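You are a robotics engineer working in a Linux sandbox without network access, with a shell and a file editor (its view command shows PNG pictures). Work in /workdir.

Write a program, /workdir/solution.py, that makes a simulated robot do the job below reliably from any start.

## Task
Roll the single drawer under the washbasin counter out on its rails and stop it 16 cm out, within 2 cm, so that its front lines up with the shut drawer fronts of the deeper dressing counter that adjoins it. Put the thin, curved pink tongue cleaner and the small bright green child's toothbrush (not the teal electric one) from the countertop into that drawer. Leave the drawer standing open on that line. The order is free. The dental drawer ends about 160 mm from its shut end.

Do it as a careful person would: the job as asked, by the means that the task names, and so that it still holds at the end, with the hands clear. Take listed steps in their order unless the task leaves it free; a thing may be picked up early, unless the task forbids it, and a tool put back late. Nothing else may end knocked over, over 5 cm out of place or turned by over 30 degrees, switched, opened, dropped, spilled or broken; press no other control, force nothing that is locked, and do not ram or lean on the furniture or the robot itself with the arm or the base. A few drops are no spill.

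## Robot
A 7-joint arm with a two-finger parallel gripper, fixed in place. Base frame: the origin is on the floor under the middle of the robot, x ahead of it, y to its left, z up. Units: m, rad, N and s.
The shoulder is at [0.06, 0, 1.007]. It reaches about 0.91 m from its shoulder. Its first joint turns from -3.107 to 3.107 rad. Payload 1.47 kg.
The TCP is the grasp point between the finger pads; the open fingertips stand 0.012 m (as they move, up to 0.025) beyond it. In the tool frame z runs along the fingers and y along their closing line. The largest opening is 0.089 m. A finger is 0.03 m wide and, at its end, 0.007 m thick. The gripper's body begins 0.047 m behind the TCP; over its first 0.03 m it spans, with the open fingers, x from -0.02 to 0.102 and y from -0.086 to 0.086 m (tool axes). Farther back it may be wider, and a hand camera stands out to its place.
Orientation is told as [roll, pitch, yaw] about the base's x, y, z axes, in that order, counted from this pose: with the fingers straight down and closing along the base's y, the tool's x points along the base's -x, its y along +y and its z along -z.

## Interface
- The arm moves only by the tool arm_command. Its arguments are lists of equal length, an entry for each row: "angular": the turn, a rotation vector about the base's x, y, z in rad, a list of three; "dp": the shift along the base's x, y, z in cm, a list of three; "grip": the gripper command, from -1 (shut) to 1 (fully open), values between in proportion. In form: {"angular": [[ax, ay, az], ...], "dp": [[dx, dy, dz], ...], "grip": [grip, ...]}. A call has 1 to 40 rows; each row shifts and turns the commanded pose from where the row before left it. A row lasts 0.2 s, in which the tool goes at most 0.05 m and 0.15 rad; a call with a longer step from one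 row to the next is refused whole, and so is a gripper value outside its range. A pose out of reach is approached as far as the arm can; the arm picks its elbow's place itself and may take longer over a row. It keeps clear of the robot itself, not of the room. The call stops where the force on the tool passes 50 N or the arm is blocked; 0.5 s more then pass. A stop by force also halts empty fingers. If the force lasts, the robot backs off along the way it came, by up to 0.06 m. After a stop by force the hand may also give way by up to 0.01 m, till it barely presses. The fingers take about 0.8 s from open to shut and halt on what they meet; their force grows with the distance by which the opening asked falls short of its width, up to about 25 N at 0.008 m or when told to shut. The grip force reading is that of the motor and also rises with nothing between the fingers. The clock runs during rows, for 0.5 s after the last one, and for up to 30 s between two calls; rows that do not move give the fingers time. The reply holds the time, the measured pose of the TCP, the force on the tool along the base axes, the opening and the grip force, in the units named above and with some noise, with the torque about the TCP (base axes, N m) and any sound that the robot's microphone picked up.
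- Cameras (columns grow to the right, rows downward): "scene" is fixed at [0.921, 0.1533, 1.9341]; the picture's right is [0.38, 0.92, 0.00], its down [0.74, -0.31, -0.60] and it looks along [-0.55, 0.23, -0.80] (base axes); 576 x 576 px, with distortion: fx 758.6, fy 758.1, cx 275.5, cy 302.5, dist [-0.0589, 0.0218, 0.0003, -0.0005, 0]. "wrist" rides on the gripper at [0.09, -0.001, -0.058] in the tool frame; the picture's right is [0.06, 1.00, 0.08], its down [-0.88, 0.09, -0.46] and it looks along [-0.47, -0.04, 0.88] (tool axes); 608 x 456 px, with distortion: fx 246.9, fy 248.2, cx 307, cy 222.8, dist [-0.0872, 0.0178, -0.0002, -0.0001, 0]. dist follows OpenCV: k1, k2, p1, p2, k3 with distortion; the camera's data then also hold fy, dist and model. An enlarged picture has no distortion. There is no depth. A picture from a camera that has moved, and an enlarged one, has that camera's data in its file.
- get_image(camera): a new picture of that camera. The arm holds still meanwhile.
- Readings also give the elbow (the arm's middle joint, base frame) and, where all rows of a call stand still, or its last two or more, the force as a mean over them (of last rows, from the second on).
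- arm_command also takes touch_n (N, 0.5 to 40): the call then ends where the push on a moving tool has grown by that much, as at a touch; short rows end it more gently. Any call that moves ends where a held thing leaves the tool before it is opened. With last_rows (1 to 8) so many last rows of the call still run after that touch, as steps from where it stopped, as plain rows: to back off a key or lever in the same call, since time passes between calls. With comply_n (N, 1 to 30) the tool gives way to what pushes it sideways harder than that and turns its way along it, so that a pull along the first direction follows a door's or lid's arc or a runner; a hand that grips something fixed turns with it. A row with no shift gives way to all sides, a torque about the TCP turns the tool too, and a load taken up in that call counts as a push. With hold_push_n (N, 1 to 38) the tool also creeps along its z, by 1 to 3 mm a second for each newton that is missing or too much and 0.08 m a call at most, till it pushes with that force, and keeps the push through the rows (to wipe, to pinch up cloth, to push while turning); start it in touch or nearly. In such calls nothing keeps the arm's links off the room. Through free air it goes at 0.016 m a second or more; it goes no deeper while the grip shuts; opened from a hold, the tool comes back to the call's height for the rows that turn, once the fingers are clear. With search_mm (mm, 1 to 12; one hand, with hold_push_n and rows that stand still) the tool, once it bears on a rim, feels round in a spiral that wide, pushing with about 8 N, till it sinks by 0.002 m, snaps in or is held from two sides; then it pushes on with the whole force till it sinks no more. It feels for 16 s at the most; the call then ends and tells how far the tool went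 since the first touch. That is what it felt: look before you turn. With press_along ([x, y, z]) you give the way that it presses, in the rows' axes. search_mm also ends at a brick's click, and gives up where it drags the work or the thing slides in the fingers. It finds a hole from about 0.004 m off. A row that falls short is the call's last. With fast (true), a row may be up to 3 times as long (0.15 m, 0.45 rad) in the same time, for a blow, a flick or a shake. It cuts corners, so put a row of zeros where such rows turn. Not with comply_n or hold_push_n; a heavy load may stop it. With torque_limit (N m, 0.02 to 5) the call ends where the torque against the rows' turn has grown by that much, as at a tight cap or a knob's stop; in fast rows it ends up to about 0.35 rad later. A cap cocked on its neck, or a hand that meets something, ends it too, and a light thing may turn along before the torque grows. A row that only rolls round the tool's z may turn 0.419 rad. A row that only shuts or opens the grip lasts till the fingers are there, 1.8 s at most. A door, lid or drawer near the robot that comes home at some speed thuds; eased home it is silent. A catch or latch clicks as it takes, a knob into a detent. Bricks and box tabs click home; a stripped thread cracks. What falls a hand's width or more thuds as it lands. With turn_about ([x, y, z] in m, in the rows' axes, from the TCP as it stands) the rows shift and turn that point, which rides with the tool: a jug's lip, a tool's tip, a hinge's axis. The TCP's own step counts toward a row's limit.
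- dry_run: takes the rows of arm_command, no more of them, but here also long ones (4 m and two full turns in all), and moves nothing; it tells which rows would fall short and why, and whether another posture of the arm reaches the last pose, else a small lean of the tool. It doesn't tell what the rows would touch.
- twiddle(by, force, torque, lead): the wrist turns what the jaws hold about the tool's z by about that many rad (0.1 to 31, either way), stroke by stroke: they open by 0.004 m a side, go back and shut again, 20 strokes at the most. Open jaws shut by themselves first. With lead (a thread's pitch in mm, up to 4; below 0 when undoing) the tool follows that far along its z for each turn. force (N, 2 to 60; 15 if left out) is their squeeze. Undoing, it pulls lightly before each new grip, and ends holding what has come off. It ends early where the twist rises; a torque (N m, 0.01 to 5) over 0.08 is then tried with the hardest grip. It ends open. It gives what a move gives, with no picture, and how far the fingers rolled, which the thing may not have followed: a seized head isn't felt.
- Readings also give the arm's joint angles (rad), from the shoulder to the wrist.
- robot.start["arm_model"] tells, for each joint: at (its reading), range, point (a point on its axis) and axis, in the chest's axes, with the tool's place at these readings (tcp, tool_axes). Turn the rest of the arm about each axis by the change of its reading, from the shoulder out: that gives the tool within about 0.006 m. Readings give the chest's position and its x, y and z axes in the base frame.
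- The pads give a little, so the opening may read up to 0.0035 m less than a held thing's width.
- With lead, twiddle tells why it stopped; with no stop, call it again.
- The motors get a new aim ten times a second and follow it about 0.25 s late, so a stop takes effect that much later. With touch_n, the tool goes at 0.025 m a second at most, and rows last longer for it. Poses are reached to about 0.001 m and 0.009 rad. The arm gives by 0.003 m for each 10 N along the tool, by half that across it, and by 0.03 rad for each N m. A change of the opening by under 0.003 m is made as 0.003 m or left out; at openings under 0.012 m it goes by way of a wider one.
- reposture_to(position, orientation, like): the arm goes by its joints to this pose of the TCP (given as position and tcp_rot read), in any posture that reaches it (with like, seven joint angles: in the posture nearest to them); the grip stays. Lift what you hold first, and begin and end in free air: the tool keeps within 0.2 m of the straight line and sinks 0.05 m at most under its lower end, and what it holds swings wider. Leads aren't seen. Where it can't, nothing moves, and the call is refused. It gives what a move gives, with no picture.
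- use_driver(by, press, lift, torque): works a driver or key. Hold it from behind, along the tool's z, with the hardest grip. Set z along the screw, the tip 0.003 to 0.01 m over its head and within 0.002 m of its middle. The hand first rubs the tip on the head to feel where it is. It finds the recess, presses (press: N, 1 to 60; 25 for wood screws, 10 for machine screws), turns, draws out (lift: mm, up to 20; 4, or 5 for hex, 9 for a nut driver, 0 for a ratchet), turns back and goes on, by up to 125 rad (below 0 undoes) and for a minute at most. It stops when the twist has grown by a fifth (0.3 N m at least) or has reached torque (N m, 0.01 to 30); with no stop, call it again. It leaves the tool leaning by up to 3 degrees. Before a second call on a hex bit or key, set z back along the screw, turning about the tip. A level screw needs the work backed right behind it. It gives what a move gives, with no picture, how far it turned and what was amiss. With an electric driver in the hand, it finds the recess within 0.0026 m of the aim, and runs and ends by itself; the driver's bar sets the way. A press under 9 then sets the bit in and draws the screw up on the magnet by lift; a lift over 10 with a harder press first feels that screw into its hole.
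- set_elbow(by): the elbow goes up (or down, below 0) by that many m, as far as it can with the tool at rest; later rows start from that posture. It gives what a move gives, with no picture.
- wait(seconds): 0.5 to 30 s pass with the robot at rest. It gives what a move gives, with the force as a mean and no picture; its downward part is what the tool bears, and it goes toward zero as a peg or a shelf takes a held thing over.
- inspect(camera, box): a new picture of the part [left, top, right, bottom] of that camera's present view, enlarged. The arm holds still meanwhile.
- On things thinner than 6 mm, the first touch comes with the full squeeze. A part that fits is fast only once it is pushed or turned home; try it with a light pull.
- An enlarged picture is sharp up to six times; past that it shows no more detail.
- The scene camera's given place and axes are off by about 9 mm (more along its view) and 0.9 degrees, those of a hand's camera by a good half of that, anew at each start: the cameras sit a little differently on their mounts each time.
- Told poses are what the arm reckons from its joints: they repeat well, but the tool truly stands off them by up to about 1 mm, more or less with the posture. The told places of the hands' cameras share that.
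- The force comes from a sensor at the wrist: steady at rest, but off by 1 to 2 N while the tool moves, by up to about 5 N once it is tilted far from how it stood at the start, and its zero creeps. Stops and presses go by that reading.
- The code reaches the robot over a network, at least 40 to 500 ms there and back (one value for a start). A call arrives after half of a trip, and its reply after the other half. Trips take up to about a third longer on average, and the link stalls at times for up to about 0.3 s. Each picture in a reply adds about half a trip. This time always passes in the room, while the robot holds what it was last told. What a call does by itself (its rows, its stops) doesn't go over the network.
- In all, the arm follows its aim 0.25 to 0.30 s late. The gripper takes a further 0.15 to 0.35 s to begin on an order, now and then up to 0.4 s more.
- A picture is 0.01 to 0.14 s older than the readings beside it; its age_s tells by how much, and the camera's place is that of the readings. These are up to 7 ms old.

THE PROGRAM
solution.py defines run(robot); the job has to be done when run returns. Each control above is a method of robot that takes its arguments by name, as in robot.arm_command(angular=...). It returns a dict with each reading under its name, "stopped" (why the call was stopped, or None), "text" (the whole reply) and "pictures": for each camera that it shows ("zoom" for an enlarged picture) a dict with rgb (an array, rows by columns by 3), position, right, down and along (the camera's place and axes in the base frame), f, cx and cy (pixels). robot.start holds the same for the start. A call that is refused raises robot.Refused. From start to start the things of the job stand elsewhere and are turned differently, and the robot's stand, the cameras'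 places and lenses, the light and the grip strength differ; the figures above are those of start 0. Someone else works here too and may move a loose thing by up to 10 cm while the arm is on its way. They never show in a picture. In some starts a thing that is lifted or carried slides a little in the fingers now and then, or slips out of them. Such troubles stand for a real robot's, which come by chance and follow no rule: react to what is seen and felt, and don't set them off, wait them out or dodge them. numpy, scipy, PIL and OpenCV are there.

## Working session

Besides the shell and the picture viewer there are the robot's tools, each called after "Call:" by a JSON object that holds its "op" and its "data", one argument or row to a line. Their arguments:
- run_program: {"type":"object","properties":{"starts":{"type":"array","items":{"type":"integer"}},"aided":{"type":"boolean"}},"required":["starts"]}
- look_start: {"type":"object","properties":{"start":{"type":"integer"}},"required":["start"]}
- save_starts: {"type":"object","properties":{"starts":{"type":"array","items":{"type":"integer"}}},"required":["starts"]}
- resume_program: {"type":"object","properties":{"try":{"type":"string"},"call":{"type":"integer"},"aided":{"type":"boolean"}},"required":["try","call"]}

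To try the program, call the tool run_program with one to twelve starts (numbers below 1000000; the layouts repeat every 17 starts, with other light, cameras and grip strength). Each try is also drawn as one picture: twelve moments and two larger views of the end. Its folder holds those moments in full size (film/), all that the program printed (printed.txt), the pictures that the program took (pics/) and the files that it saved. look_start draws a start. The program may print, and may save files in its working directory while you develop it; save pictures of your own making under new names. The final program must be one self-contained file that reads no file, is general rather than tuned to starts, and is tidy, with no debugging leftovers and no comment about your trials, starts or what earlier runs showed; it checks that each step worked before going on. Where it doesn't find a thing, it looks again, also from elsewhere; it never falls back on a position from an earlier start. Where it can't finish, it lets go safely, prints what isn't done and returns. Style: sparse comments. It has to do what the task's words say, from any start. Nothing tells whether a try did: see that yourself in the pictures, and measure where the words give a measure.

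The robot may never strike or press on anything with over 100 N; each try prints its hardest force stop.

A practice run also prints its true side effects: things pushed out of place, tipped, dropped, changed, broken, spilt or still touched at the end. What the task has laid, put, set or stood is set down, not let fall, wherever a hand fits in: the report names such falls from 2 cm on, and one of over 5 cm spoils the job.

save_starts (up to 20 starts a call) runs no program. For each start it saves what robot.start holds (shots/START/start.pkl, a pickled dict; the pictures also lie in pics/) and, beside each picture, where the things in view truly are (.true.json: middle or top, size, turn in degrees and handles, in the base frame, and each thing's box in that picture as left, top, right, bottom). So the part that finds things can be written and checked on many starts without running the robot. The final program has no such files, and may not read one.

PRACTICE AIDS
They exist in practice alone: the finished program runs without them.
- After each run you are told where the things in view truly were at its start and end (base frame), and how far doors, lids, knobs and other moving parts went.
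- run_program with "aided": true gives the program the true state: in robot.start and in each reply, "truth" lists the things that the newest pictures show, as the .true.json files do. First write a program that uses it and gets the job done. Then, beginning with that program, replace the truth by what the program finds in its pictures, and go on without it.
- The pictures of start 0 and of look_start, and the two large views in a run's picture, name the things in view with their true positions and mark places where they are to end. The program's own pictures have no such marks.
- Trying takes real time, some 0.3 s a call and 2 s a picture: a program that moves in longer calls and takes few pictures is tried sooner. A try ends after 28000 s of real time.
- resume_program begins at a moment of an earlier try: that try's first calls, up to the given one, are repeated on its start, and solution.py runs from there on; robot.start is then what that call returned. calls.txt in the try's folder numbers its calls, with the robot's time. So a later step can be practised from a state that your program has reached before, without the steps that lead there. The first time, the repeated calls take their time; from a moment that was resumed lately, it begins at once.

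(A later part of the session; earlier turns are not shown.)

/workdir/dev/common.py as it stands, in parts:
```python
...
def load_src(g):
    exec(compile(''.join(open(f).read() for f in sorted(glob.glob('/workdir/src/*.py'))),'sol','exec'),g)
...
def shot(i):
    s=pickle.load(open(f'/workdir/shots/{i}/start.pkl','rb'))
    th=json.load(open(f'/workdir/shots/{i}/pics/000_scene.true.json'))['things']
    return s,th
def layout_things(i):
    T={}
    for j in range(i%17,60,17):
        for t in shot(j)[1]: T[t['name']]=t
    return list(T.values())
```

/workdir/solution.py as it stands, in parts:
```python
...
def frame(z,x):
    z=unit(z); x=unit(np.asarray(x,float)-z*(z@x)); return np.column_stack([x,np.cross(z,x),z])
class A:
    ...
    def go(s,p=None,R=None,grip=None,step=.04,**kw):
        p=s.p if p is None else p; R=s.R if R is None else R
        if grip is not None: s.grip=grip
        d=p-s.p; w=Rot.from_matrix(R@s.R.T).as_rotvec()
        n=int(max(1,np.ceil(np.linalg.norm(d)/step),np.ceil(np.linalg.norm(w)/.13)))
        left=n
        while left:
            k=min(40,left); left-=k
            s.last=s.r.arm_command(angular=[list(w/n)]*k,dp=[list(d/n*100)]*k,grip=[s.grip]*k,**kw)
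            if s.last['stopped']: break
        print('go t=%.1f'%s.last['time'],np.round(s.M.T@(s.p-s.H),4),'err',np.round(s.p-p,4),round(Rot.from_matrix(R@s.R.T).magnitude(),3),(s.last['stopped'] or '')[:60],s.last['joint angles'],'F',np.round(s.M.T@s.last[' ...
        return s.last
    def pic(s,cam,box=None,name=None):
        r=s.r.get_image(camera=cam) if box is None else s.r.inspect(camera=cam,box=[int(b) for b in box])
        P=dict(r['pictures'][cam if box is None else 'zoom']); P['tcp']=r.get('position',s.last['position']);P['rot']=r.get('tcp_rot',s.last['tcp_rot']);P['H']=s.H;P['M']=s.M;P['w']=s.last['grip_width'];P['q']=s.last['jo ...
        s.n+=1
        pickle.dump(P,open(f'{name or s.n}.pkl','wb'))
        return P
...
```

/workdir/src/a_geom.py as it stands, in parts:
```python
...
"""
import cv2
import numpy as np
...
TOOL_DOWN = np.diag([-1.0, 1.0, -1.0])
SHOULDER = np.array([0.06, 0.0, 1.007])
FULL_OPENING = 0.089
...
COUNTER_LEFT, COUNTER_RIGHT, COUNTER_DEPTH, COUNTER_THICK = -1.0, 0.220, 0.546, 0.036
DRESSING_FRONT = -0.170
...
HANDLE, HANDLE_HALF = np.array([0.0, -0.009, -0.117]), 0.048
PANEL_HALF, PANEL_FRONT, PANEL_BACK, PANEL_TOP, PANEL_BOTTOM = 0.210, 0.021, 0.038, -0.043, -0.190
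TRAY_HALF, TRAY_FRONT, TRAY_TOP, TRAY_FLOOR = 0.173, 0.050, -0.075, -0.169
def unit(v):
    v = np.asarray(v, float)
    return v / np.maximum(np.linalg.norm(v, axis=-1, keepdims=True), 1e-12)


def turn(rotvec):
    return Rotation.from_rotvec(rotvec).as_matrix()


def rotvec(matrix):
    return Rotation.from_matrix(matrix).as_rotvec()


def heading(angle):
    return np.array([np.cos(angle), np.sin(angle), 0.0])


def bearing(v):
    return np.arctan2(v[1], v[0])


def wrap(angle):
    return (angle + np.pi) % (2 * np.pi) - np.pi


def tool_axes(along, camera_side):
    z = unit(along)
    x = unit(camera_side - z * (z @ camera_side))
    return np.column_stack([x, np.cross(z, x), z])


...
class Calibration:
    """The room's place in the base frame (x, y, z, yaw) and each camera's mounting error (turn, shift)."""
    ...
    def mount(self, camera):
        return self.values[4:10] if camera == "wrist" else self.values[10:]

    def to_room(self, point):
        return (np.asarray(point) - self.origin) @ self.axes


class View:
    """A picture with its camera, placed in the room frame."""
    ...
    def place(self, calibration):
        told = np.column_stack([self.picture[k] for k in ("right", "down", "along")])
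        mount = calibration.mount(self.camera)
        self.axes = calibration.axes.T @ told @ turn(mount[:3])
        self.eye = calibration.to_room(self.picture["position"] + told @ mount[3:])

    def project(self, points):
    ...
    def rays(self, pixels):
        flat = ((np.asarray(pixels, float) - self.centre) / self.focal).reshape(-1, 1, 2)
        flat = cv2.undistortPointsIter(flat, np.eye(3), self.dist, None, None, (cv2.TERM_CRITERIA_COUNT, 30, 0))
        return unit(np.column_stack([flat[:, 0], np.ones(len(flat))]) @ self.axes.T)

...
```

```bash
cd /workdir && cat > src/e_space.py <<'E'


def finger_reach(opening):
    return 0.025 - 2.6 * (opening - 0.018) ** 2


def beads(a, b, radius):
    """A capsule as spheres (x, y, z, radius)."""
    a, b = np.array(a, float), np.array(b, float)
    n = 2 + int(np.linalg.norm(b - a) / radius)
    return np.column_stack([np.linspace(a, b, n), np.full(n, radius)])


def shell(low, high, step=0.013):
    """The surface of a box as spheres without radius."""
    grid = np.stack(np.meshgrid(*(np.linspace(a, b, 2 + int(abs(b - a) / step)) for a, b in zip(low, high))), -1)
    grid = grid[np.any(np.isclose(grid, low) | np.isclose(grid, high), -1)]
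    return np.column_stack([grid, np.zeros(len(grid))])


def hand_shape(opening, camera_box):
    """The hand as spheres in the tool frame."""
    half, tip = opening / 2, finger_reach(opening)
    knuckle = np.array([0.0, 0.043 + 0.48 * opening - opening ** 2, -0.043 - 0.27 * opening])
    finger = np.vstack([shell((-0.015, half, tip - 0.009), (0.015, half + 0.007, tip), 0.008),
                        shell((-0.016, half, tip - 0.05), (0.016, half + 0.013, tip - 0.009)),
                        *(beads((x, half + 0.009, tip - 0.046), knuckle + x * X, 0.008) for x in (-0.008, 0.008)),
                        beads(knuckle, (0, 0.04, -0.09), 0.008)])
    body = shell((-1, -0.051, -0.155), (1, 0.051, -0.047), np.inf)
    body = shell((-0.038, -0.051, -0.155), (0.038, 0.051, -0.047))
    body[:, 0] *= np.interp(body[:, 2], [-0.12, -0.047], [1.0, 0.56])
    return np.vstack([finger, finger * [1, -1, 1, 1], body,
                      shell((-0.058, -0.018, -0.125), (-0.034, 0.018, -0.085)),
                      beads((0, -0.044, -0.17), (0, 0.044, -0.17), 0.012),
                      beads((0, 0, -0.17), (0, 0, -0.25), 0.043),
                      beads(camera_box, (0.035, 0, -0.128), 0.008), [[*camera_box, 0.022]]])


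def forearm_shape(pose, shoulder):
    """Roughly where the wrist and forearm are for a tool pose, as spheres in the room."""
    point, axes = pose
    wrist = point - 0.247 * axes[:, 2]
    span = wrist - shoulder
    elbow = shoulder + 0.35 * span + Z * np.sqrt(max(0.29 ** 2 - (0.42 * np.linalg.norm(span)) ** 2, 0.002))
    back = elbow - wrist
    offset = back - axes[:, 2] * (back @ axes[:, 2]) - 0.1 * Z
    joint = wrist + 0.076 * unit(offset - axes[:, 2] * (offset @ axes[:, 2]))
    return np.vstack([beads(joint, wrist, 0.05), beads(joint, elbow, 0.05)])


def carried(shape, pose):
    return np.column_stack([pose[0] + shape[:, :3] @ pose[1].T, shape[:, 3]])


class Space:
    """What the arm must keep clear of: boxes (low, high) and posts (x, y, radius, top) on the counter."""

    def __init__(self, shoulder, drawer_out, boxes=(), posts=(), countertop=True):
        self.shoulder, self.posts = shoulder, list(posts)
        front = TRAY_FRONT - drawer_out
        self.boxes = [
            ((-1.1, PANEL_BACK, -0.9), (COUNTER_RIGHT, 0.6, -0.04)),
            ((COUNTER_RIGHT, DRESSING_FRONT, -0.9), (3, 0.6, 0 if countertop else -0.02)),
            ((COUNTER_RIGHT + 0.1, DRESSING_FRONT - 0.02, -0.9), (3, 0.6, -0.05)),
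            ((COUNTER_RIGHT + 0.03, 0.1, 0), (3, 0.6, 0.125)),
            ((COUNTER_RIGHT + 0.06, 0.27, 0), (3, 0.6, 0.23)),
            ((-1.1, 0.435, 0), (3, 0.6, 0.22)),
            ((-1.1, 0.3, 0), (-0.42, 0.6, 0.09)),
            ((-1.1, 0.52, 0), (3, 0.9, 2)),
            ((-1.1, 0.4, 0.42), (3, 0.9, 2)),
            ((-PANEL_HALF, PANEL_FRONT - drawer_out, PANEL_BOTTOM), (PANEL_HALF, PANEL_BACK - drawer_out, PANEL_TOP)),
            ((-TRAY_HALF, front - 0.02, TRAY_FLOOR), (TRAY_HALF, front, TRAY_TOP)),
            ((-TRAY_HALF - 0.014, front - 0.02, PANEL_BOTTOM), (-TRAY_HALF, 0.1, TRAY_TOP)),
            ((TRAY_HALF, front - 0.02, PANEL_BOTTOM), (TRAY_HALF + 0.014, 0.1, TRAY_TOP)),
            *boxes]
        if countertop:
            self.boxes.append(((-1.1, 0, -COUNTER_THICK), (COUNTER_RIGHT, 0.6, 0)))

    def gap(self, shape, poses, enough=0.04):
        """The least clearance of a tool-frame shape and the forearm over the poses."""
        spheres = np.vstack([part for pose in poses
                             for part in (carried(shape, pose), forearm_shape(pose, self.shoulder))])
        centres, radii = spheres[:, :3].T, spheres[:, 3]
        bounds = (centres - radii).min(1) - enough, (centres + radii).max(1) + enough
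        least = enough
        for low, high in np.array(self.boxes):
            if np.all(low < bounds[1]) and np.all(high > bounds[0]):
                beyond = np.maximum(low[:, None] - centres, centres - high[:, None])
                distance = np.sqrt((np.maximum(beyond, 0) ** 2).sum(0)) + np.minimum(beyond.max(0), 0)
                least = min(least, (distance - radii).min())
        for x, y, radius, top in self.posts:
            beyond = np.array([np.hypot(centres[0] - x, centres[1] - y) - radius, centres[2] - top])
            distance = np.hypot(*np.maximum(beyond, 0)) + np.minimum(beyond.max(0), 0)
            least = min(least, (distance - radii).min())
        return least


def between(a, b, share):
    return a[0] + share * (b[0] - a[0]), turn(share * rotvec(b[1] @ a[1].T)) @ a[1]


def subdivided(path, step, spin):
    """The poses after the path's first, no farther apart than step and spin."""
    poses = []
    for a, b in zip(path, path[1:]):
        size = max(np.linalg.norm(b[0] - a[0]) / step, np.linalg.norm(rotvec(b[1] @ a[1].T)) / spin)
        n = max(1, int(np.ceil(size)))
        poses += [between(a, b, (i + 1) / n) for i in range(n)]
    return poses


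def shifted(pose, shift):
    return pose[0] + shift, pose[1]


def lean_and_twist(axes):
    """An orientation as a lean (rotation vector) away from straight down, and the camera side's bearing."""
    hinge = np.cross(-Z, axes[:, 2])
    lean = unit(hinge) * np.arctan2(np.linalg.norm(hinge), -axes[2, 2])
    return lean, bearing(turn(-lean) @ axes[:, 0])


def leaning(lean, twist):
    return turn(lean) @ tool_axes(-Z, heading(twist))
E
sed -i '/np.inf)$/{/shell((-1/d}' src/e_space.py
cat > src/f_arm.py <<'E'


class Setback(Exception):
    """A step did not work out."""


class Arm:
    """The robot, commanded in the room frame. A pose is (point, axes)."""

    def __init__(self, robot):
        self.robot, self.reading = robot, robot.start
        self.calibration = Calibration()
        self.opening = FULL_OPENING
        point, axes = self.pose
        camera = View(robot.start["pictures"]["wrist"], "wrist", self.calibration)
        self.told_camera = (camera.eye - point) @ axes, axes.T @ camera.axes

    @property
    def pose(self):
        axes = Rotation.from_euler("xyz", self.reading["tcp_rot"]).as_matrix() @ TOOL_DOWN
        return self.calibration.to_room(self.reading["position"]), self.calibration.axes.T @ axes

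    @property
    def shoulder(self):
        return self.calibration.to_room(SHOULDER)

    @property
    def width(self):
        return self.reading["grip_width"]

    @property
    def force(self):
        return np.asarray(self.reading["ft_force"]) @ self.calibration.axes

    @property
    def camera(self):
        """The hand camera's place and axes in the tool frame."""
        (eye, axes), mount = self.told_camera, self.calibration.mount("wrist")
        return eye + axes @ mount[3:], axes @ turn(mount[:3])

    def shape(self, opening=None):
        eye, axes = self.camera
        return hand_shape(self.width if opening is None else opening, eye - 0.022 * axes[:, 2])

    def rows(self, poses):
        pairs, to_base = list(zip([self.pose] + poses, poses)), self.calibration.axes
        return dict(dp=[(100 * to_base @ (b[0] - a[0])).tolist() for a, b in pairs],
                    angular=[(to_base @ rotvec(b[1] @ a[1].T)).tolist() for a, b in pairs],
                    grip=[float(2 * self.opening / FULL_OPENING - 1)] * len(pairs))

    def reaches(self, path):
        try:
            reply = self.robot.dry_run(**self.rows(path))
        except self.robot.Refused as refusal:
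            trace("dry_run refused", refusal)
            return False
        trace("dry", len(path), reply["text"][:260])
        return "every row is in reach" in reply["text"]

    def send(self, path, step=0.04, spin=0.13, **options):
        """Run along the path; returns why the arm stopped early, or None."""
        rows = self.rows(subdivided([self.pose] + path, step, spin))
        for i in range(0, len(rows["dp"]), 40):
            self.reading = self.robot.arm_command(**{k: v[i:i + 40] for k, v in rows.items()}, **options)
            if self.reading["stopped"]:
                break
        trace("move t=%.1f" % self.reading["time"], self.pose[0], "off", self.pose[0] - path[-1][0], "q", np.round(self.reading["joint angles"], 2), "F", self.force.round(1), self.width, self.reading["stopped"])
        return self.reading["stopped"]

    def miss(self, goal):
        point, axes = self.pose
        return np.linalg.norm(point - goal[0]) + 0.1 * np.linalg.norm(rotvec(axes @ goal[1].T))

    def follow(self, path, **options):
        stopped = self.send(path, **options)
        if not stopped and 0.003 < self.miss(path[-1]) < 0.03:
            stopped = self.send(path[-1:], **options)
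        if stopped or self.miss(path[-1]) > 0.008:
            raise Setback(f"the arm did not get through ({stopped or 'out of reach'})")

    def grip(self, opening, **options):
        self.opening = min(opening, FULL_OPENING)
        self.send([self.pose] * 2, **options)

    def rest(self, seconds=0.5):
        self.reading = self.robot.wait(seconds=seconds)

    def outward(self, point):
        return bearing(point - self.shoulder)

    def strain(self, pose):
        """How awkward a pose is for the arm: 0 when easy, about 1 at the edge of what it can do."""
        joint = forearm_shape(pose, self.shoulder)[0, :3] - self.shoulder
        twist = wrap(lean_and_twist(pose[1])[1] - bearing(joint))
        excess = [(np.linalg.norm(joint) - 0.56) / 0.085, (0.28 - np.hypot(*joint[:2])) / 0.16, (abs(twist) - 2.2) / 1.2]
        return float(np.sum(np.maximum(excess, 0) ** 2))

    def route(self, start, goal, wrist_angle, stops, turning):
        """A path through the stops, with the given shares of the turn done at each, and the last joint's angle after it.

        The hand turns the way round that keeps that joint off its limits.
        """
        (lean, twist), (end_lean, end_twist) = lean_and_twist(start[1]), lean_and_twist(goal[1])
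        swing = wrap(self.outward(goal[0] - 0.2 * goal[1][:, 2]) - self.outward(start[0] - 0.2 * start[1][:, 2]))
        end_angle = wrap(wrist_angle + swing - (end_twist - twist))
        spin = wrist_angle + swing - end_angle
        points, shares, path = [start[0], *stops, goal[0]], [0, *turning, 1], []
        for i in range(len(points) - 1):
            n = 1 + int(abs(spin) * (shares[i + 1] - shares[i]))
            for point, share in zip(np.linspace(*points[i:i + 2], n + 1)[1:], np.linspace(*shares[i:i + 2], n + 1)[1:]):
                path.append((point, leaning(lean + share * (end_lean - lean), twist + share * spin)))
        return path, end_angle

    def routes(self, goal, space, shape, start=None, wrist_angle=None, margin=0.03):
        """Clear routes to a pose, the short and low ones first."""
        start = start or self.pose
        wrist_angle = self.reading["joint angles"][6] if wrist_angle is None else wrist_angle
        a, b = start[0], goal[0]
        options = [([], [])]
        across = np.cross(Z, unit((b - a) * [1, 1, 0]))
        for rise in (0.0, 0.03, 0.07, 0.12, 0.18, 0.26):
            level = max(a[2], b[2]) + rise
            over_a, over_b = np.r_[a[:2], level], np.r_[b[:2], level]
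            for aside in (0.0, 0.06, -0.06, 0.13, -0.13):
                via = (over_a + over_b) / 2 + aside * across
                if level < 0.42 or rise == 0:
                    options += [([over_a, via, over_b], [0, share, 1]) for share in (0.5, 0.0, 1.0)]
        options.sort(key=lambda o: round(np.linalg.norm(np.diff([a, *o[0], b], axis=0), axis=1).sum(), 4))
        ends = [space.gap(shape, [pose]) for pose in (start, goal)]
        for stops, turning in options:
            path, end_angle = self.route(start, goal, wrist_angle, stops, turning)
            poses = subdivided([start] + path, 0.02, 0.12)
            gone = np.arange(1, len(poses) + 1)
            needed = np.minimum(margin, np.minimum(ends[0] + 0.001 * gone, ends[1] + 0.001 * gone[::-1]) - 0.005)
            order = np.argsort(gone % 4, kind="stable")
            if all(space.gap(shape, [poses[i]]) >= needed[i] for i in order):
                yield path, end_angle

    def way_to(self, goal, space, shape, then=(), margin=0.03, tries=2):
        """A clear path to the goal, after which the arm can also do the poses in then; or None."""
        for path, _ in islice(self.routes(goal, space, shape, margin=margin), 0, 4 * tries, 4):
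            if self.reaches(path + list(then)):
                return path
        return None

    def look(self, camera, around=None):
        """A new view; enlarged to the given room points, if any."""
        if around is None:
            picture = self.robot.get_image(camera=camera)["pictures"][camera]
        else:
            whole = View(self.robot.start["pictures"][camera], camera, self.calibration)
            if camera == "wrist":
                (point, axes), (eye, facing) = self.pose, self.camera
                whole.eye, whole.axes = point + axes @ eye, axes @ facing
            pixels = np.clip(whole.project(around), 0, whole.size)
            half = whole.size / 2 * np.clip((np.ptp(pixels, axis=0) / whole.size).max(), 0.2, 1.0)
            middle = np.clip((pixels.min(0) + pixels.max(0)) / 2, half, whole.size - half)
            box = [int(round(v)) for v in (*(middle - half), *(middle + half))]
            picture = self.robot.inspect(camera=camera, box=box)["pictures"]["zoom"]
        view = View(picture, camera, self.calibration)
        self.mask_hand(view)
        record(self, view)
        return view

    def mask_hand(self, view):
        """Mark what the fingers (or, for the scene camera, the hand and forearm) hide."""
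        half, tip = self.width / 2, finger_reach(self.width)
        if view.camera == "wrist":
            parts = [shell((-0.02, half - 0.004, tip - 0.05), (0.02, half + 0.018, tip + 0.004)),
                     shell((-0.02, half, -0.06), (0.02, half + 0.05, tip - 0.04)),
                     shell((-0.03, 0, -0.06), (0.026, 0.055, -0.044))]
            for part in parts + [part * [1, -1, 1, 1] for part in parts]:
                corners = view.project(carried(part, self.pose)[:, :3])
                cv2.fillConvexPoly(view.clear, cv2.convexHull(np.clip(corners, -1e4, 1e4).astype(np.int32)), 0.0)
            dark = cv2.dilate((view.rgb.max(-1) < 55).astype(np.uint8), np.ones((5, 5)))
            view.clear[dark == 0] = 1.0
        else:
            spheres = np.vstack([carried(self.shape(), self.pose), forearm_shape(self.pose, self.shoulder)])
            sizes = view.focal[0] * (spheres[:, 3] + 0.012) / np.linalg.norm(spheres[:, :3] - view.eye, axis=1)
            for pixel, size in zip(np.clip(view.project(spheres[:, :3]), -1e4, 1e4), sizes):
                cv2.circle(view.clear, (int(pixel[0]), int(pixel[1])), int(size), 0.0, -1)
E
sed -i 's/^import cv2$/from itertools import islice, product\n\nimport cv2/' src/a_geom.py
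cat > dev/debug_part.py <<'E'


import pickle as _pickle
np.set_printoptions(precision=4, suppress=True, linewidth=250)
_count = [0]
def trace(*a):
    print("  .", *a)
def record(arm, view):
    _count[0] += 1
    print("  . picture", _count[0], view.camera)
    _pickle.dump(dict(picture=view.picture, camera=view.camera, clear=view.clear > .5, cal=arm.calibration.values.copy(), reading={k: v for k, v in arm.reading.items() if k != "pictures"}), open("v%02d.pkl" % _count[0], "wb"))
E
cat > dev/aided_job.py <<'E'


def true_room(things):
    T={t['name']:t for t in things}
    d=T['dental drawer'];n=-np.array(d['axis']);n=n/np.linalg.norm(n);h=np.array(d['handles'][0])+n*d['now']
    return np.r_[h+n*.009+Z*.1175,np.arctan2(n[1],n[0])-np.pi/2]

def viewpoints(arm, eye, target, side):
    place, facing = arm.camera
    options = []
    for pull, roll in product((0, .05, .1, .16), (0, .35, -.35, .7, -.7, 1.2, -1.2)):
        at = eye - pull * heading(arm.outward(eye))
        look = tool_axes(target - at, heading(arm.outward(eye) + side + roll))
        axes = np.column_stack([look[:, 1], -look[:, 0], look[:, 2]]) @ facing.T
        pose = at - axes @ place, axes
        options.append((arm.strain(pose) + 4 * pull + .4 * abs(roll), pose))
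    return [pose for _, pose in sorted(options, key=lambda o: o[0])]

def view_from(arm, space, eye, target, side):
    for pose in viewpoints(arm, np.array(eye), np.array(target), side)[:8]:
        if space.gap(arm.shape(), [pose]) < .02: continue
        path = arm.way_to(pose, space, arm.shape())
        if path:
            arm.follow(path)
            return arm.look("wrist")
    print("NO VIEW", eye)

def handle_pose(out, tilt, slant, side):
    axes = turn(X * tilt) @ turn(Y * slant) @ tool_axes(-Z, side * X)
    return HANDLE - out * Y - 0.011 * axes[:, 2], axes

def slide(arm, start, end, things):
    options = []
    shape = arm.shape(.026)
    s0, s1 = Space(arm.shoulder, start, **things), Space(arm.shoulder, end, **things)
    for (t0, t1), slant, side in product(np.radians([(60,60),(50, 50), (42, 42), (50,42),(42, 36),(36,36)]), np.radians([0, 15, -15, 30, -30, 42, -42]), (1, -1)):
        a, b = handle_pose(start, t0, slant, side), handle_pose(end, t1, slant, side)
        gap = min(s0.gap(shape, [a]), s1.gap(shape, [b]))
        if gap > .002:
            options.append((arm.strain(a) + arm.strain(b) + .3 * abs(slant) + (t0 - t1) - 60 * gap, a, b, np.degrees([t0, t1, slant]), side, gap))
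    for c, a, b, *info in sorted(options, key=lambda o: o[0])[:25]:
        pre, post = shifted(a, -.04 * a[1][:, 2]), shifted(b, -.03 * b[1][:, 2])
        trace("handle", c, info)
        path = arm.way_to(pre, s0, shape, [a, b, post], tries=1)
        if path:
            arm.grip(.026); arm.follow(path); arm.look("wrist")
            arm.follow([a], step=.004, touch_n=6)
            arm.grip(0)
            arm.send([b], step=.01)
            arm.grip(.026); arm.look("wrist")
            arm.follow([post], step=.015)
            return
    raise Setback("no handle grasp")

def truth(arm):
    arm.rest()
    return {t['name']: t for t in arm.reading['truth']}

def brush_shape(foot, axis):
    s = np.linspace(.008, .158, 16)
    return np.column_stack([foot + np.outer(s, axis), np.interp(s, [0, .012, .02, .045, .095, .13, .14], [.017, .017, .0125, .0125, .004, .004, .01])])

def berths(arm, space, load, axis, slots, dip):
    hand = arm.shape(arm.width + .012)
    options = []
    for way, lean in product((1, -1), np.radians([8, 14])):
        own = np.column_stack([axis, unit(Y - axis * axis[1]), np.cross(axis, unit(Y - axis * axis[1]))])
        if own[2, 2] < 0: own = own * [1, -1, -1]
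        along = way * X * np.cos(dip) + Z * np.sin(dip)
        down = unit(-Z + along * along[2])
        axes = turn(X * lean) @ np.column_stack([along, np.cross(down, along), down]) @ own.T
        body = carried(load, (np.zeros(3), axes))
        mid = (body[:, :3].min(0) + body[:, :3].max(0)) / 2
        low = min((body[:, 2] - body[:, 3]).min(), carried(hand, (np.zeros(3), axes))[:, 2].min())
        for x in slots:
            best = None
            for y in np.arange(-.07, -.025, .005):
                pose = np.array([x - mid[0], y, TRAY_FLOOR + .006 - low]), axes
                up = turn(X * lean) @ Z
                gap = space.gap(np.vstack([hand, load]), [shifted(pose, up * h) for h in (0, .025, .05)])
                if best is None or gap > best[0]: best = gap, pose, up
            options.append((arm.strain(best[1]) - 100 * min(best[0], .012) + abs(x - slots[0]), *best, way, np.degrees(lean), x))
    return sorted(options, key=lambda o: o[0])

def lay(arm, space, load, axis, slots, dip):
    shape = np.vstack([arm.shape(), load])
    for c, gap, pose, up, *info in berths(arm, space, load, axis, slots, dip)[:10]:
        trace("berth", c, gap, pose[0], info)
        if gap < .004: continue
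        hover = shifted(pose, up * .19)
        path = arm.way_to(hover, space, shape, [pose], margin=.015)
        if path:
            arm.follow(path, step=.025, spin=.1); arm.look("wrist"); arm.look("scene", [arm.pose[0] + .15, arm.pose[0] - .15, arm.pose[0]+[.15,-.15,0], arm.pose[0]-[.15,-.15,0]])
            arm.follow([shifted(pose, up * .04)], step=.015)
            arm.send([shifted(pose, -up * .008)], step=.0015, touch_n=2.5)
            arm.look("wrist")
            arm.grip(arm.width + .014)
            arm.look("wrist")
            arm.follow([hover], step=.015); arm.look("wrist")
            return
    raise Setback("no berth")

def run(robot):
    arm = Arm(robot)
    arm.calibration.values[:4] = true_room(robot.start['truth'])
    trace("room", arm.calibration.values[:4], "shoulder", arm.shoulder)
    unknown = dict(boxes=[((-.3, 0.02, 0), (.3, .6, .225))])
    space = Space(arm.shoulder, 0, **unknown)
    arm.look("scene"); T = truth(arm)
    if arm.pose[0][2] < .3: arm.follow([shifted(arm.pose, Z * (.3 - arm.pose[0][2]))])
    plan = [((.12, .12, .42), (0, .2, 0), -1.2), ((-.06, .2, .43), (-.06, .22, 0), 0), ((-.25, .12, .42), (-.08, .2, 0), 1.4)]
    if arm.reading["joint angles"][6] > 0: plan.reverse()
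    plan.append(((-.03, -.17, .32), (0, .1, 0), plan[-1][2] / 2))
    for v in plan:
        view_from(arm, space, *v); T.update(truth(arm))
    L = lambda k: arm.calibration.to_room(T[k]['centre'])
    posts = [(*L('rinsing cup')[:2], .039, .105), (*L('electric toothbrush')[:2], .016, .15), (*L('electric toothbrush')[:2], .01, .225), (.136, .367, .038, .19), (*L('sponge')[:2], .055, .033)]
    foot = L('child toothbrush') * [1, 1, 0]
    slide(arm, 0, .176, dict(posts=posts + [(*foot[:2], .017, .167)]))
    space = Space(arm.shoulder, .176, posts=posts)
    full = Space(arm.shoulder, .176, posts=posts + [(*foot[:2], .012, .167)])
    arm.grip(FULL_OPENING)
    view_from(arm, full, (0, -.1, .2), (0, -.04, -.16), 0)
    options = []
    shape = arm.shape(.04)
    for az, tilt in product(np.radians(np.arange(0, 360, 10)), np.radians([38, 45, 55])):
        axes = tool_axes(heading(az) * np.sin(tilt) - Z * np.cos(tilt), -heading(az))
        pose = foot + Z * .11 - .012 * axes[:, 2], axes
        pre = shifted(pose, -.055 * heading(az) + .03 * Z)
        gap = space.gap(shape, [pose, between(pose, pre, .5), pre])
        options.append((arm.strain(pose) - 80 * min(gap, .025) + abs(tilt - np.radians(45)), pose, pre, gap, np.degrees([az, tilt])))
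    arm.grip(.04)
    for c, pose, pre, *info in sorted(options, key=lambda o: o[0])[:15]:
        trace("brush", c, info)
        path = arm.way_to(pre, full, shape, [pose, shifted(pose, .05 * Z)])
        if path: break
    arm.follow(path); arm.look("wrist"); arm.look("scene", [foot + .12, foot - .12, foot + [.12, -.12, .17], foot + [-.12, .12, .17]])
    arm.follow([pose], step=.012); arm.look("wrist")
    arm.grip(0)
    arm.follow([shifted(pose, .035 * Z)], step=.01); arm.look("wrist")
    axis = Z @ pose[1]
    lay(arm, space, brush_shape((foot - pose[0]) @ pose[1], axis), axis, (.06, .03, 0, -.03, -.06), np.radians(7))
    arm.grip(FULL_OPENING)
    view_from(arm, space, (-.18, .12, .3), (-.18, .18, 0), 0); T.update(truth(arm))
    c = L('tongue cleaner'); yaw = np.radians(T['tongue cleaner']['yaw']) - arm.calibration.values[3] + np.radians(147)
    at = c * [1, 1, 0] + turn(Z * yaw) @ [.014, .004, 0]; along = heading(np.radians(108) + yaw)
    options = []
    shape = arm.shape(.024)
    flat = Space(arm.shoulder, .176, posts=posts, countertop=False)
    for side, pitch, roll, skew in product((1, -1), np.radians([0, 12, -12, 25, -25]), np.radians([0, 7, -7, 14, -14]), (0,)):
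        axes = turn(along * roll) @ turn(np.cross(Z, along) * pitch) @ tool_axes(-Z, side * along)
        pose = at - .025 * axes[:, 2], axes
        pose = shifted(pose, -Z * carried(shape, pose)[:, 2].min())
        pre = shifted(pose, -.05 * axes[:, 2])
        gap = flat.gap(shape, [pose, between(pose, pre, .5), pre])
        options.append((arm.strain(pose) - 100 * min(gap, .015) + abs(pitch) + 2 * abs(roll), pose, pre, gap, side, np.degrees([pitch, roll])))
    arm.grip(.024)
    for c, pose, pre, *info in sorted(options, key=lambda o: o[0])[:15]:
        trace("cleaner", c, info)
        path = arm.way_to(pre, space, shape, [pose])
        if path: break
    arm.follow(path); arm.look("wrist")
    arm.follow([shifted(pose, .008 * Z)], step=.012)
    arm.send([shifted(pose, -.006 * Z)], step=.001, touch_n=2.5)
    arm.send([shifted(arm.pose, .0012 * Z)])
    arm.grip(0); pose = arm.pose
    arm.follow([shifted(pose, .04 * Z)], step=.01); arm.look("wrist")
    axis = along @ pose[1]
    mid = (at + .005 * Z - pose[0]) @ pose[1]
    lay(arm, space, beads(mid - .06 * axis, mid + .07 * axis, .006), axis, (-.08, -.05, 0), 0)
    slide(arm, .176, .16, dict(posts=posts))
    arm.grip(FULL_OPENING)
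    view_from(arm, full, (0, -.1, .2), (0, -.04, -.16), 0)
E
cat src/*.py dev/debug_part.py dev/aided_job.py > solution.py; python3 -c "import solution"
```

```text
(no output)
```

Call:
{"op": "run_program", "data": {
  "starts": [0,5],
  "aided": true
}}

```text
start 0: the program crashed; ended at 78 s after 49 calls; force stops 1, the hardest at 50 N; side effects: kid brush is still touched; dental drawer is still touched; picture: runs/007_start0/film.png
truly, at the start (base frame, m): dental drawer middle [0.383, 0.651, 0.659], slid to 0.0 (shut 0.0, open 0.374); tongue cleaner middle [0.199, 0.633, 0.804], turned -148.0 degrees; child toothbrush middle [0.3, 0.644, 0.881], turned 64.0 degrees; toothbrush head middle [0.24, 0.772, 0.983], turned -1.0 degrees; basin cold tap middle [-0.088, 0.86, 0.846], turned to 0.0 degrees (shut 0.0, open 120.0); electric toothbrush middle [0.24, 0.772, 0.871], turned -1.0 degrees; drain lift rod middle [-0.171, 0.871, 0.874], slid to -0.0 (shut 0.0, open 0.022); green hand soap pump middle [0.092, 0.907, 0.988], slid to -0.0 (shut 0.0, open 0.013)
truly, at the end (base frame, m): dental drawer middle [0.38, 0.488, 0.659], slid to 0.1627 (shut 0.0, open 0.374); tongue cleaner middle [0.199, 0.633, 0.804], turned -148.0 degrees; dental drawer inside top [0.381, 0.549, 0.629], turned -1.0 degrees; child toothbrush middle [0.438, 0.392, 0.73], turned 95.0 degrees; toothpaste tube middle [0.402, 0.439, 0.645], turned 1.0 degrees; whitening paste tube middle [0.463, 0.442, 0.645], turned 0.0 degrees; toothbrush middle [0.357, 0.44, 0.638], turned 1.0 degrees; toothbrush middle [0.323, 0.441, 0.638], turned -3.0 degrees; denture cream tube middle [0.523, 0.416, 0.643], turned 0.0 degrees; toothbrush middle [0.291, 0.441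, 0.638], turned -3.0 degrees; fifth floss lid middle [0.385, 0.558, 0.671], turned to -0.0 degrees (shut 0.0, open 120.0); sixth floss lid middle [0.457, 0.556, 0.671], turned to -0.0 degrees (shut 0.0, open 120.0); toothbrush middle [0.257, 0.442, 0.638], turned -3.0 degrees; dental floss box middle [0.385, 0.558, 0.647], turned 3.0 degrees; dental floss box middle [0.457, 0.556, 0.647], turned -5.0 degrees; fourth floss lid middle [0.311, 0.559, 0.671], turned to -0.0 degrees (shut 0.0, open 120.0)
truly, parts that move: dental drawer slides from 0 (shut) to 374 (open) mm: 0 at the start, 0 to 162.7 on the way, 162.7 at the end; basin cold tap turns from 0 (shut) to 120 (open) degrees: 0 at the start, 0 to 0 on the way, 0 at the end; drain lift rod slides from 0 (shut) to 22 (open) mm: -0 at the start, -0 to -0 on the way, -0 at the end; green hand soap pump slides from 0 (shut) to 13 (open) mm: -0 at the start, -0 to -0 on the way, -0 at the end; teal toothbrush button slides from 0 (shut) to 2 (open) mm: -0 at the start, -0 to -0 on the way, -0 at the end; narrow cupboard door turns from 0 (shut) to 105 (open) degrees: 0 at the start, 0 to 0 on the way, 0 at the end; fifth floss lid turns from 0 (shut) to 120 (open) degrees: -0 at the start, -0 to -0 on the way, -0 at the end; sixth floss lid turns from 0 (shut) to 120 (open) degrees: -0 at the start, -0 to -0 on the way, -0 at the end
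351 -0.1242  0.1002] off [0.0001 0.0002 0.0005] q [ 0.69 -0.25  0.3   2.79  0.59 -0.01 -0.3 ] F [ 0.2 -0.6  0. ] 0.0397 None
  . brush -1.953947716471349 [np.float64(0.024496807894790563), array([110.,  45.])]
  . dry 4 every row is in reach
  . move t=60.8 [-0.0619  0.1312  0.1497] off [-0.0006  0.0005  0.0012] q [0.64 0.36 0.44 1.89 0.88 0.57 1.58] F [-0.2 -0.4 -0.2] 0.0397 None
  . picture 9 wrist
  . picture 10 scene
  . move t=63.8 [-0.0798  0.1822  0.118 ] off [ 0.0003 -0.0002 -0.0005] q [0.74 0.52 0.44 1.76 0.83 0.47 1.63] F [ 0.1 -0.6  0. ] 0.0397 None
  . picture 11 wrist
  . move t=66.2 [-0.0799  0.1819  0.1179] off [-0.0001 -0.0003 -0.0001] q [0.74 0.52 0.44 1.76 0.83 0.47 1.63] F [ 0.  -0.7  0. ] 0.0102 None
  . move t=67.8 [-0.0807  0.1826  0.1537] off [-0.0006  0.0002  0.0002] q [0.76 0.46 0.41 1.75 0.78 0.53 1.72] F [ 0.  -0.8 -0.3] 0.0102 None
  . picture 12 wrist
  . berth -0.540783024197913 0.00540783024197913 [ 0.0258 -0.045  -0.1248] [-1, np.float64(14.0), 0.06]
  . dry 5 every row is in reach
  . move t=74.3 [ 0.0264 -0.0904  0.0595] off [ 0.0006  0.0006 -0.0001] q [ 0.67  0.09  0.17  2.41 -1.52  0.36  2.34] F [ 0.3 -0.3 -0.4] 0.0102 None
  . picture 13 wrist
  . picture 14 scene
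  . move t=77.9 [ 0.0252 -0.062  -0.0563] off [-0.0006 -0.0073  0.0297] q [ 0.76  0.47  0.14  2.23 -1.95  0.46  2.82] F [-0.2 -0.1  1.4] 0.0102 stopped in row 10: the force on the tool passed its limit at 50 N (the readings are from after the stop); the commanded pose is now the measured one
Traceback (most recent call last):
  File "solution.py", line 647, in run
    lay(arm, space, brush_shape((foot - pose[0]) @ pose[1], axis), axis, (.06, .03, 0, -.03, -.06), np.radians(7))
    ~~~^^^^^^^^^^^^^^^^^^^^^^^^^^^^^^^^^^^^^^^^^^^^^^^^^^^^^^^^^^^^^^^^^^^^^^^^^^^^^^^^^^^^^^^^^^^^^^^^^^^^^^^^^^^
  File "solution.py", line 599, in lay
    arm.follow([shifted(pose, up * .04)], step=.015)
    ~~~~~~~~~~^^^^^^^^^^^^^^^^^^^^^^^^^^^^^^^^^^^^^^
  File "solution.py", line 392, in follow
    raise Setback(f"the arm did not get through ({stopped or 'out of reach'})")
<run_path>.Setback: the arm did not get through (stopped in row 10: the force on the tool passed its limit at 50 N (the readings are from after the stop); the commanded pose is now the measured one)

start 5: the program crashed; ended at 24 s after 19 calls; force stops 0; side effects: none; picture: runs/007_start5/film.png
truly, at the start (base frame, m): dental drawer middle [0.032, -0.654, 0.665], slid to 0.0 (shut 0.0, open 0.374); tongue cleaner middle [0.214, -0.623, 0.811], turned 36.0 degrees; child toothbrush middle [0.072, -0.801, 0.887], turned -86.0 degrees; toothbrush head middle [0.183, -0.765, 0.989], turned -177.0 degrees; teal toothbrush button middle [0.182, -0.751, 0.92], slid to -0.0 (shut 0.0, open 0.002); rinsing cup middle [0.099, -0.709, 0.852], turned 160.0 degrees; electric toothbrush middle [0.183, -0.765, 0.877], turned -177.0 degrees; sponge middle [-0.087, -0.579, 0.821]; mouthwash cap middle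 [-0.094, -0.829, 0.982], turned -177.0 degrees; green hand soap pump middle [0.34, -0.889, 0.995], slid to -0.0 (shut 0.0, open 0.013); mouthwash bottle middle [-0.094, -0.829, 0.897], turned -177.0 degrees
truly, at the end (base frame, m): dental drawer middle [0.032, -0.654, 0.665], slid to 0.0 (shut 0.0, open 0.374); tongue cleaner middle [0.214, -0.623, 0.811], turned 36.0 degrees; child toothbrush middle [0.072, -0.801, 0.887], turned -86.0 degrees; sponge middle [-0.087, -0.579, 0.821]; rinsing cup middle [0.099, -0.709, 0.852], turned 160.0 degrees; toothbrush head middle [0.183, -0.765, 0.989], turned -177.0 degrees; teal toothbrush button middle [0.182, -0.751, 0.92], slid to -0.0 (shut 0.0, open 0.002)
truly, parts that move: dental drawer slides from 0 (shut) to 374 (open) mm: 0 at the start, 0 to 0 on the way, 0 at the end; teal toothbrush button slides from 0 (shut) to 2 (open) mm: -0 at the start, -0 to -0 on the way, -0 at the end; green hand soap pump slides from 0 (shut) to 13 (open) mm: -0 at the start, -0 to -0 on the way, -0 at the end; facial steamer switch turns from -11 (shut) to 11 (open) degrees: -11 at the start, -11 to -11 on the way, -11 at the end
587394581881 [array([50., 50.,  0.]), 1, np.float64(0.0065470953979384905)]
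  . handle 0.5221587394581881 [array([50., 50.,  0.]), -1, np.float64(0.0065470953979384905)]
  . handle 0.5611102697812856 [array([50., 42., 30.]), 1, np.float64(0.002102272647802078)]
  . handle 0.6509087612993611 [array([50., 50., 15.]), 1, np.float64(0.0039341812408290044)]
  . handle 0.667726174669628 [array([50., 50., 15.]), -1, np.float64(0.0039341812408290044)]
  . handle 0.6750229716874858 [array([50., 42., 30.]), -1, np.float64(0.002102272647802078)]
  . handle 0.6750861568901864 [array([50., 50., 30.]), -1, np.float64(0.002221511289487055)]
  . handle 0.6756062791653938 [array([ 50.,  42., -15.]), 1, np.float64(0.0035982692486886403)]
  . handle 0.6756062791653938 [array([ 50.,  42., -15.]), -1, np.float64(0.0035982692486886403)]
  . handle 0.6764941020268647 [array([50., 42., 15.]), 1, np.float64(0.0035982692486886403)]
  . handle 0.6764941020268647 [array([50., 42., 15.]), -1, np.float64(0.0035982692486886403)]
  . handle 0.763408001026615 [array([60., 60., 15.]), 1, np.float64(0.005065810039982438)]
  . handle 0.8353534719429103 [array([ 50.,  50., -15.]), 1, np.float64(0.0039341812408290044)]
  . handle 0.8353534719429103 [array([ 50.,  50., -15.]), -1, np.float64(0.0039341812408290044)]
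  . handle 0.8530106564804801 [array([60., 60.,  0.]), 1, np.float64(0.008019750974207568)]
  . handle 0.8530106564804801 [array([60., 60.,  0.]), -1, np.float64(0.008019750974207568)]
  . handle 0.857881685288929 [array([60., 60., 30.]), -1, np.float64(0.003129609471616713)]
  . handle 0.8733104732939799 [array([60., 60., 15.]), -1, np.float64(0.005065810039982438)]
  . handle 0.9825613491622385 [array([ 60.,  60., -42.]), -1, np.float64(0.002404678375204916)]
  . handle 1.008632572456488 [array([ 50.,  42., -30.]), 1, np.float64(0.002102272647802078)]
  . handle 1.008632572456488 [array([ 50.,  42., -30.]), -1, np.float64(0.002102272647802078)]
Traceback (most recent call last):
  File "solution.py", line 624, in run
    slide(arm, 0, .176, dict(posts=posts + [(*foot[:2], .017, .167)]))
    ~~~~~^^^^^^^^^^^^^^^^^^^^^^^^^^^^^^^^^^^^^^^^^^^^^^^^^^^^^^^^^^^^^
  File "solution.py", line 558, in slide
    raise Setback("no handle grasp")
<run_path>.Setback: no handle grasp
```

```bash
cd /workdir && sed -i 's/    print("  .", \*a)/    print(*a, file=open("trace.txt", "a"))/; s/    print("  . picture", _count\[0\], view.camera)/    trace("picture", _count[0], view.camera)/' dev/debug_part.py && echo 'np.set_printoptions(legacy="1.25")' >> dev/debug_part.py; head -34 runs/007_start0/printed.txt | cut -c1-230 | tail -22; grep -v handle runs/007_start5/printed.txt | head -16 | cut -c1-200;  cat > dev/mont.py <<'E'
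import sys,pickle,cv2,numpy as np
# mont.py out cols height files...
out,cols,H=sys.argv[1],int(sys.argv[2]),int(sys.argv[3])
ims=[]
for f in sys.argv[4:]:
    if f.endswith('pkl'):
        P=pickle.load(open(f,'rb')); im=P.get('picture',P)['rgb'][...,::-1].copy()
    else: im=cv2.imread(f)
    ims.append(cv2.resize(im,(round(im.shape[1]*H/im.shape[0]),H),interpolation=cv2.INTER_AREA if H<im.shape[0] else cv2.INTER_CUBIC))
rows=[np.hstack(ims[i:i+cols]) for i in range(0,len(ims),cols)]
W=max(r.shape[1] for r in rows)
cv2.imwrite(out,np.vstack([np.pad(r,((0,0),(0,W-r.shape[1]),(0,0))) for r in rows]))
E
python3 dev/mont.py my/a.png 3 330 runs/007_start0/v{06,07,09,12,13,14}.pkl
```

```text
  . dry 1 every row is in reach
  . move t=23.8 [-0.0025 -0.1486  0.2177] off [-0.0001 -0.0013 -0.0004] q [ 1.18 -0.47 -0.74  2.59  1.23  0.78 -2.39] F [ 0.5  0.3 -0.5] 0.089 None
  . picture 5 wrist
  . handle -0.47740967403143225 [array([60., 60.,  0.]), 1, np.float64(0.008019750974207568)]
  . dry 5 every row is in reach
  . move t=28.1 [-0.0024 -0.1478  0.2183] off [0. 0. 0.] q [ 1.18 -0.47 -0.73  2.59  1.24  0.78 -2.38] F [-0.1 -0.6 -0.1] 0.0262 None
  . move t=32.1 [ 0.0005 -0.0526 -0.0924] off [ 0.0005  0.0006 -0.0009] q [ 1.16  0.73 -0.5   2.3   2.22  1.18 -1.18] F [ 0.1 -0.5  0. ] 0.0262 None
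  . picture 6 wrist
  . move t=35.5 [-0.0003 -0.0193 -0.1119] off [-0.0003 -0.0008 -0.0004] q [ 1.19  0.81 -0.47  2.2   2.29  1.15 -1.16] F [-0.2 -0.4  0.5] 0.0262 None
  . move t=37.4 [-0.0006 -0.0193 -0.1122] off [-0.0003 -0.     -0.0003] q [ 1.19  0.81 -0.47  2.2   2.29  1.15 -1.16] F [ 0.  -1.1  0.3] 0.008 None
  . move t=41.8 [-0.002  -0.1892 -0.1082] off [-0.002   0.0054  0.0033] q [ 0.97  0.78 -0.65  2.47  2.    1.46 -1.37] F [-3.8  2.4  9.2] 0.0083 None
  . move t=43.9 [-0.002  -0.1895 -0.1082] off [ 0.     -0.0003  0.    ] q [ 0.97  0.78 -0.65  2.47  2.    1.46 -1.37] F [ 0.2 -0.4  0. ] 0.0259 None
  . picture 7 wrist
  . move t=45.8 [ 0.0019 -0.2249 -0.0998] off [ 0.0019 -0.0044 -0.0033] q [ 0.94  0.75 -0.71  2.51  1.91  1.46 -1.36] F [ 0.1 -0.6 -0.1] 0.0259 None
  . move t=46.9 [ 0.0001 -0.2201 -0.0965] off [ 0.0001  0.0004 -0.    ] q [ 0.94  0.74 -0.71  2.51  1.92  1.46 -1.38] F [ 0.2 -0.7 -0.1] 0.0259 None
  . move t=49.0 [ 0.     -0.2199 -0.0964] off [-0.0001  0.0002  0.0001] q [ 0.94  0.74 -0.71  2.51  1.92  1.46 -1.38] F [ 0.3 -0.7 -0.1] 0.089 None
  . dry 4 every row is in reach
  . move t=53.4 [-0.0352 -0.1244  0.0997] off [-0.0004 -0.0009 -0.0008] q [ 0.68 -0.25  0.31  2.79  0.58 -0.01 -0.3 ] F [ 0.  -0.5 -0.1] 0.089 None
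  . picture 8 wrist
  . move t=56.0 [-0.0351 -0.1242  0.1002] off [0.0001 0.0002 0.0005] q [ 0.69 -0.25  0.3   2.79  0.59 -0.01 -0.3 ] F [ 0.2 -0.6  0. ] 0.0397 None
  . brush -1.953947716471349 [np.float64(0.024496807894790563), array([110.,  45.])]
  . dry 4 every row is in reach
  . room [ 0.0214 -0.456   0.8045 -3.0916] shoulder [-0.0613 -0.4535  0.2025]
  . picture 1 scene
  . move t=2.5 [-0.1175  0.0629  0.2997] off [ 0.0004 -0.     -0.0003] q [-1.4   0.16 -0.02  1.46  0.    1.53  1.73] F [ 0.2 -0.1  0.1] 0.0888 None
  . dry 3 every row is in reach
  . move t=8.2 [-0.1843  0.1263  0.3411] off [0.0007 0.0009 0.0018] q [-1.48  0.18  0.1   1.41  0.2   1.26 -1.26] F [ 0.5  0.1 -0.1] 0.0888 None
  . picture 2 wrist
  . dry 2 every row is in reach
  . move t=13.0 [-0.0632  0.1724  0.3304] off [ 0.     -0.0001  0.0004] q [-1.47  0.03 -0.06  1.82  0.11  0.62 -0.06] F [0.  0.1 0.2] 0.0888 None
  . picture 3 wrist
  . dry 2 every row is in reach
  . move t=17.9 [0.0624 0.1371 0.3347] off [ 0.0001 -0.0001 -0.0008] q [-1.4   0.2  -0.25  1.43 -0.28  1.21  1.53] F [-0.  -0.2 -0.3] 0.0888 None
  . picture 4 wrist
  . dry 1 every row is in reach
  . move t=22.0 [-0.0556 -0.1068  0.243 ] off [-0.0004 -0.0011  0.0005] q [-1.44 -0.83  0.35  2.78 -0.93  0.93  2.61] F [-0.  -0.1  0.3] 0.0888 None
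  . picture 5 wrist
Traceback (most recent call last):
```

View /workdir/my/a.png

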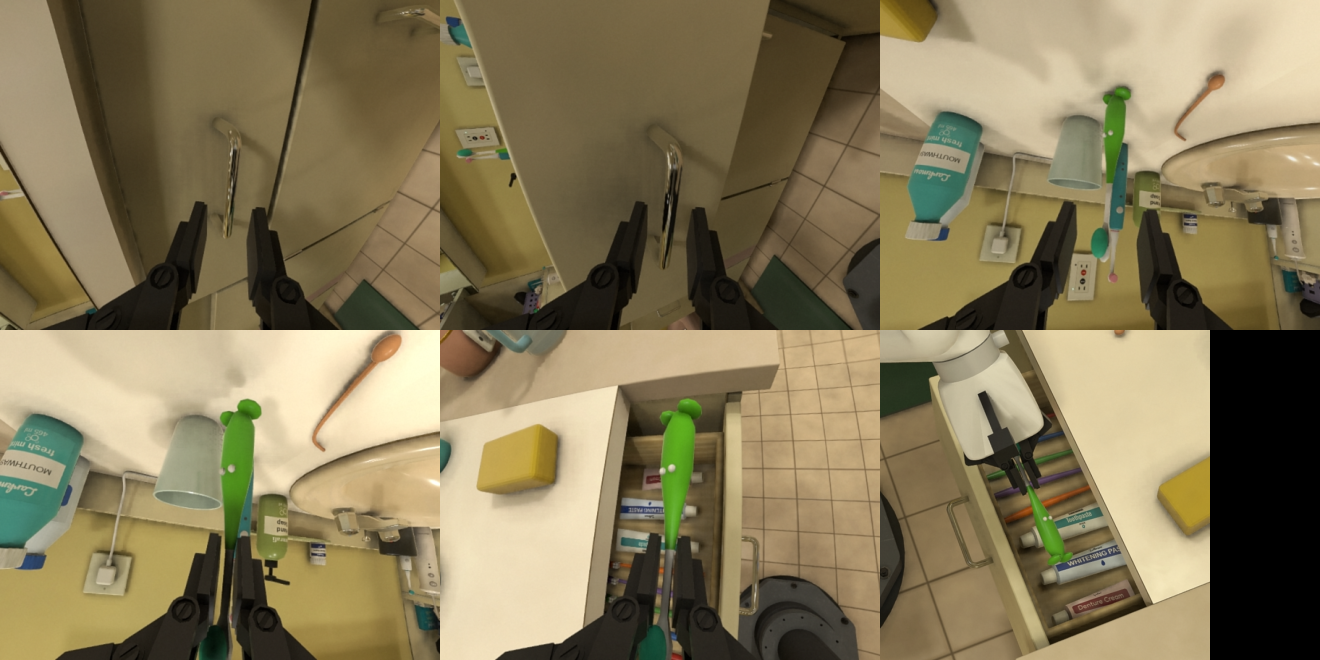

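```bash
cd /workdir && cat >> dev/common.py <<'E'
def fk(m,q):
    from scipy.spatial.transform import Rotation
    R=np.eye(3);t=np.zeros(3);pts=[]
    for i in range(7):
        p=np.array(m['point'][i]);pts.append(R@p+t)
        Ri=Rotation.from_rotvec(np.array(m['axis'][i])*(q[i]-m['at'][i])).as_matrix()
        t=t+R@(p-Ri@p);R=R@Ri
    return np.array(pts+[R@m['tcp']+t])+[0,0,1.007]
E
cat > dev/t.py <<'E'
from common import *
load_src(globals())
s,_=shot(0);c=Calibration();c.values[:4]=true_room(layout_things(0))
P=fk(s['arm_model'],[0.97,0.78,-0.65,2.47,2.,1.46,-1.37]);print(np.c_[P,c.to_room(P)][3:])
for i,px in[(5,(543,424)),(7,(408,478)),(13,(371,500)),(13,(515,479)),(14,(152,412)),(2,(65,347)),(9,(126,410)),(10,(122,384)),(4,(140,346)),(12,(155,368)),(8,(128,352))]:
    v=View(shot(i)[0]['pictures']['scene'],'scene',Calibration());r=v.rays([px])[0];print(i,v.eye+r*(.74-v.eye[2])/r[2],end=';')
E
python3 dev/t.py; sed -n 20,32p runs/007_start0/calls.txt | cut -c1-250; ls runs/007_start0/film
```

```text
[[ 0.2194  0.1766  1.1859 -0.1545 -0.2784  0.3877]
 [ 0.3562  0.0831  0.8763 -0.016  -0.3693  0.0781]
 [ 0.3562  0.0831  0.8763 -0.016  -0.3693  0.0781]
 [ 0.3729  0.1318  0.7644 -0.0003 -0.3202 -0.0339]
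 [ 0.3752  0.263   0.6919 -0.0004 -0.1891 -0.1063]]
5 [-0.1144 -0.1366  0.74  ];7 [0.1595 0.2151 0.74  ];13 [0.1618 0.2419 0.74  ];13 [0.1485 0.001  0.74  ];14 [0.1536 0.1943 0.74  ];2 [0.1665 0.1865 0.74  ];9 [0.131  0.2341 0.74  ];10 [0.1511 0.221  0.74  ];4 [0.038  0.2142 0.74  ];12 [0.1928 0.1918 0.74  ];8 [0.1815 0.2368 0.74  ];20 26.0 s dry_run
21 28.1 s arm_command
22 32.1 s arm_command
23 32.5 s get_image
24 35.5 s arm_command
25 37.4 s arm_command
26 41.8 s arm_command
27 43.9 s arm_command
28 44.2 s get_image
29 45.8 s arm_command
30 46.9 s arm_command
31 49.0 s arm_command
32 49.3 s dry_run
00_0s.png
01_0s.png
02_15s.png
03_21s.png
04_26s.png
05_32s.png
06_44s.png
07_49s.png
08_56s.png
09_61s.png
10_74s.png
11_78s.png
```

```bash
cd /workdir && cat > dev/exp.py <<'E'

def run(robot):
    arm = Arm.__new__(Arm); arm.robot, arm.reading, arm.calibration, arm.opening = robot, robot.start, Calibration(), 0
    arm.calibration.values[:4] = [0.379+.009*.02, 0.452, .7985, -.02]
    p = arm.pose
    for d in (.04, .08, .12, .14, .15, .16, .168, .176, .19):
        r = robot.arm_command(**arm.rows(subdivided([arm.pose, shifted(p, -Y * d)], .01, .1))); arm.reading = r
        print(d, arm.pose[0] - p[0], arm.force.round(1), arm.width, r['joint angles'], r['stopped'], [t['now'] for t in r['truth'] if t['name'] == 'dental drawer'], r['text'].split('chest axes')[1][55:])
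E
cat src/*.py dev/debug_part.py dev/exp.py > solution.py
```

```text
(no output)
```

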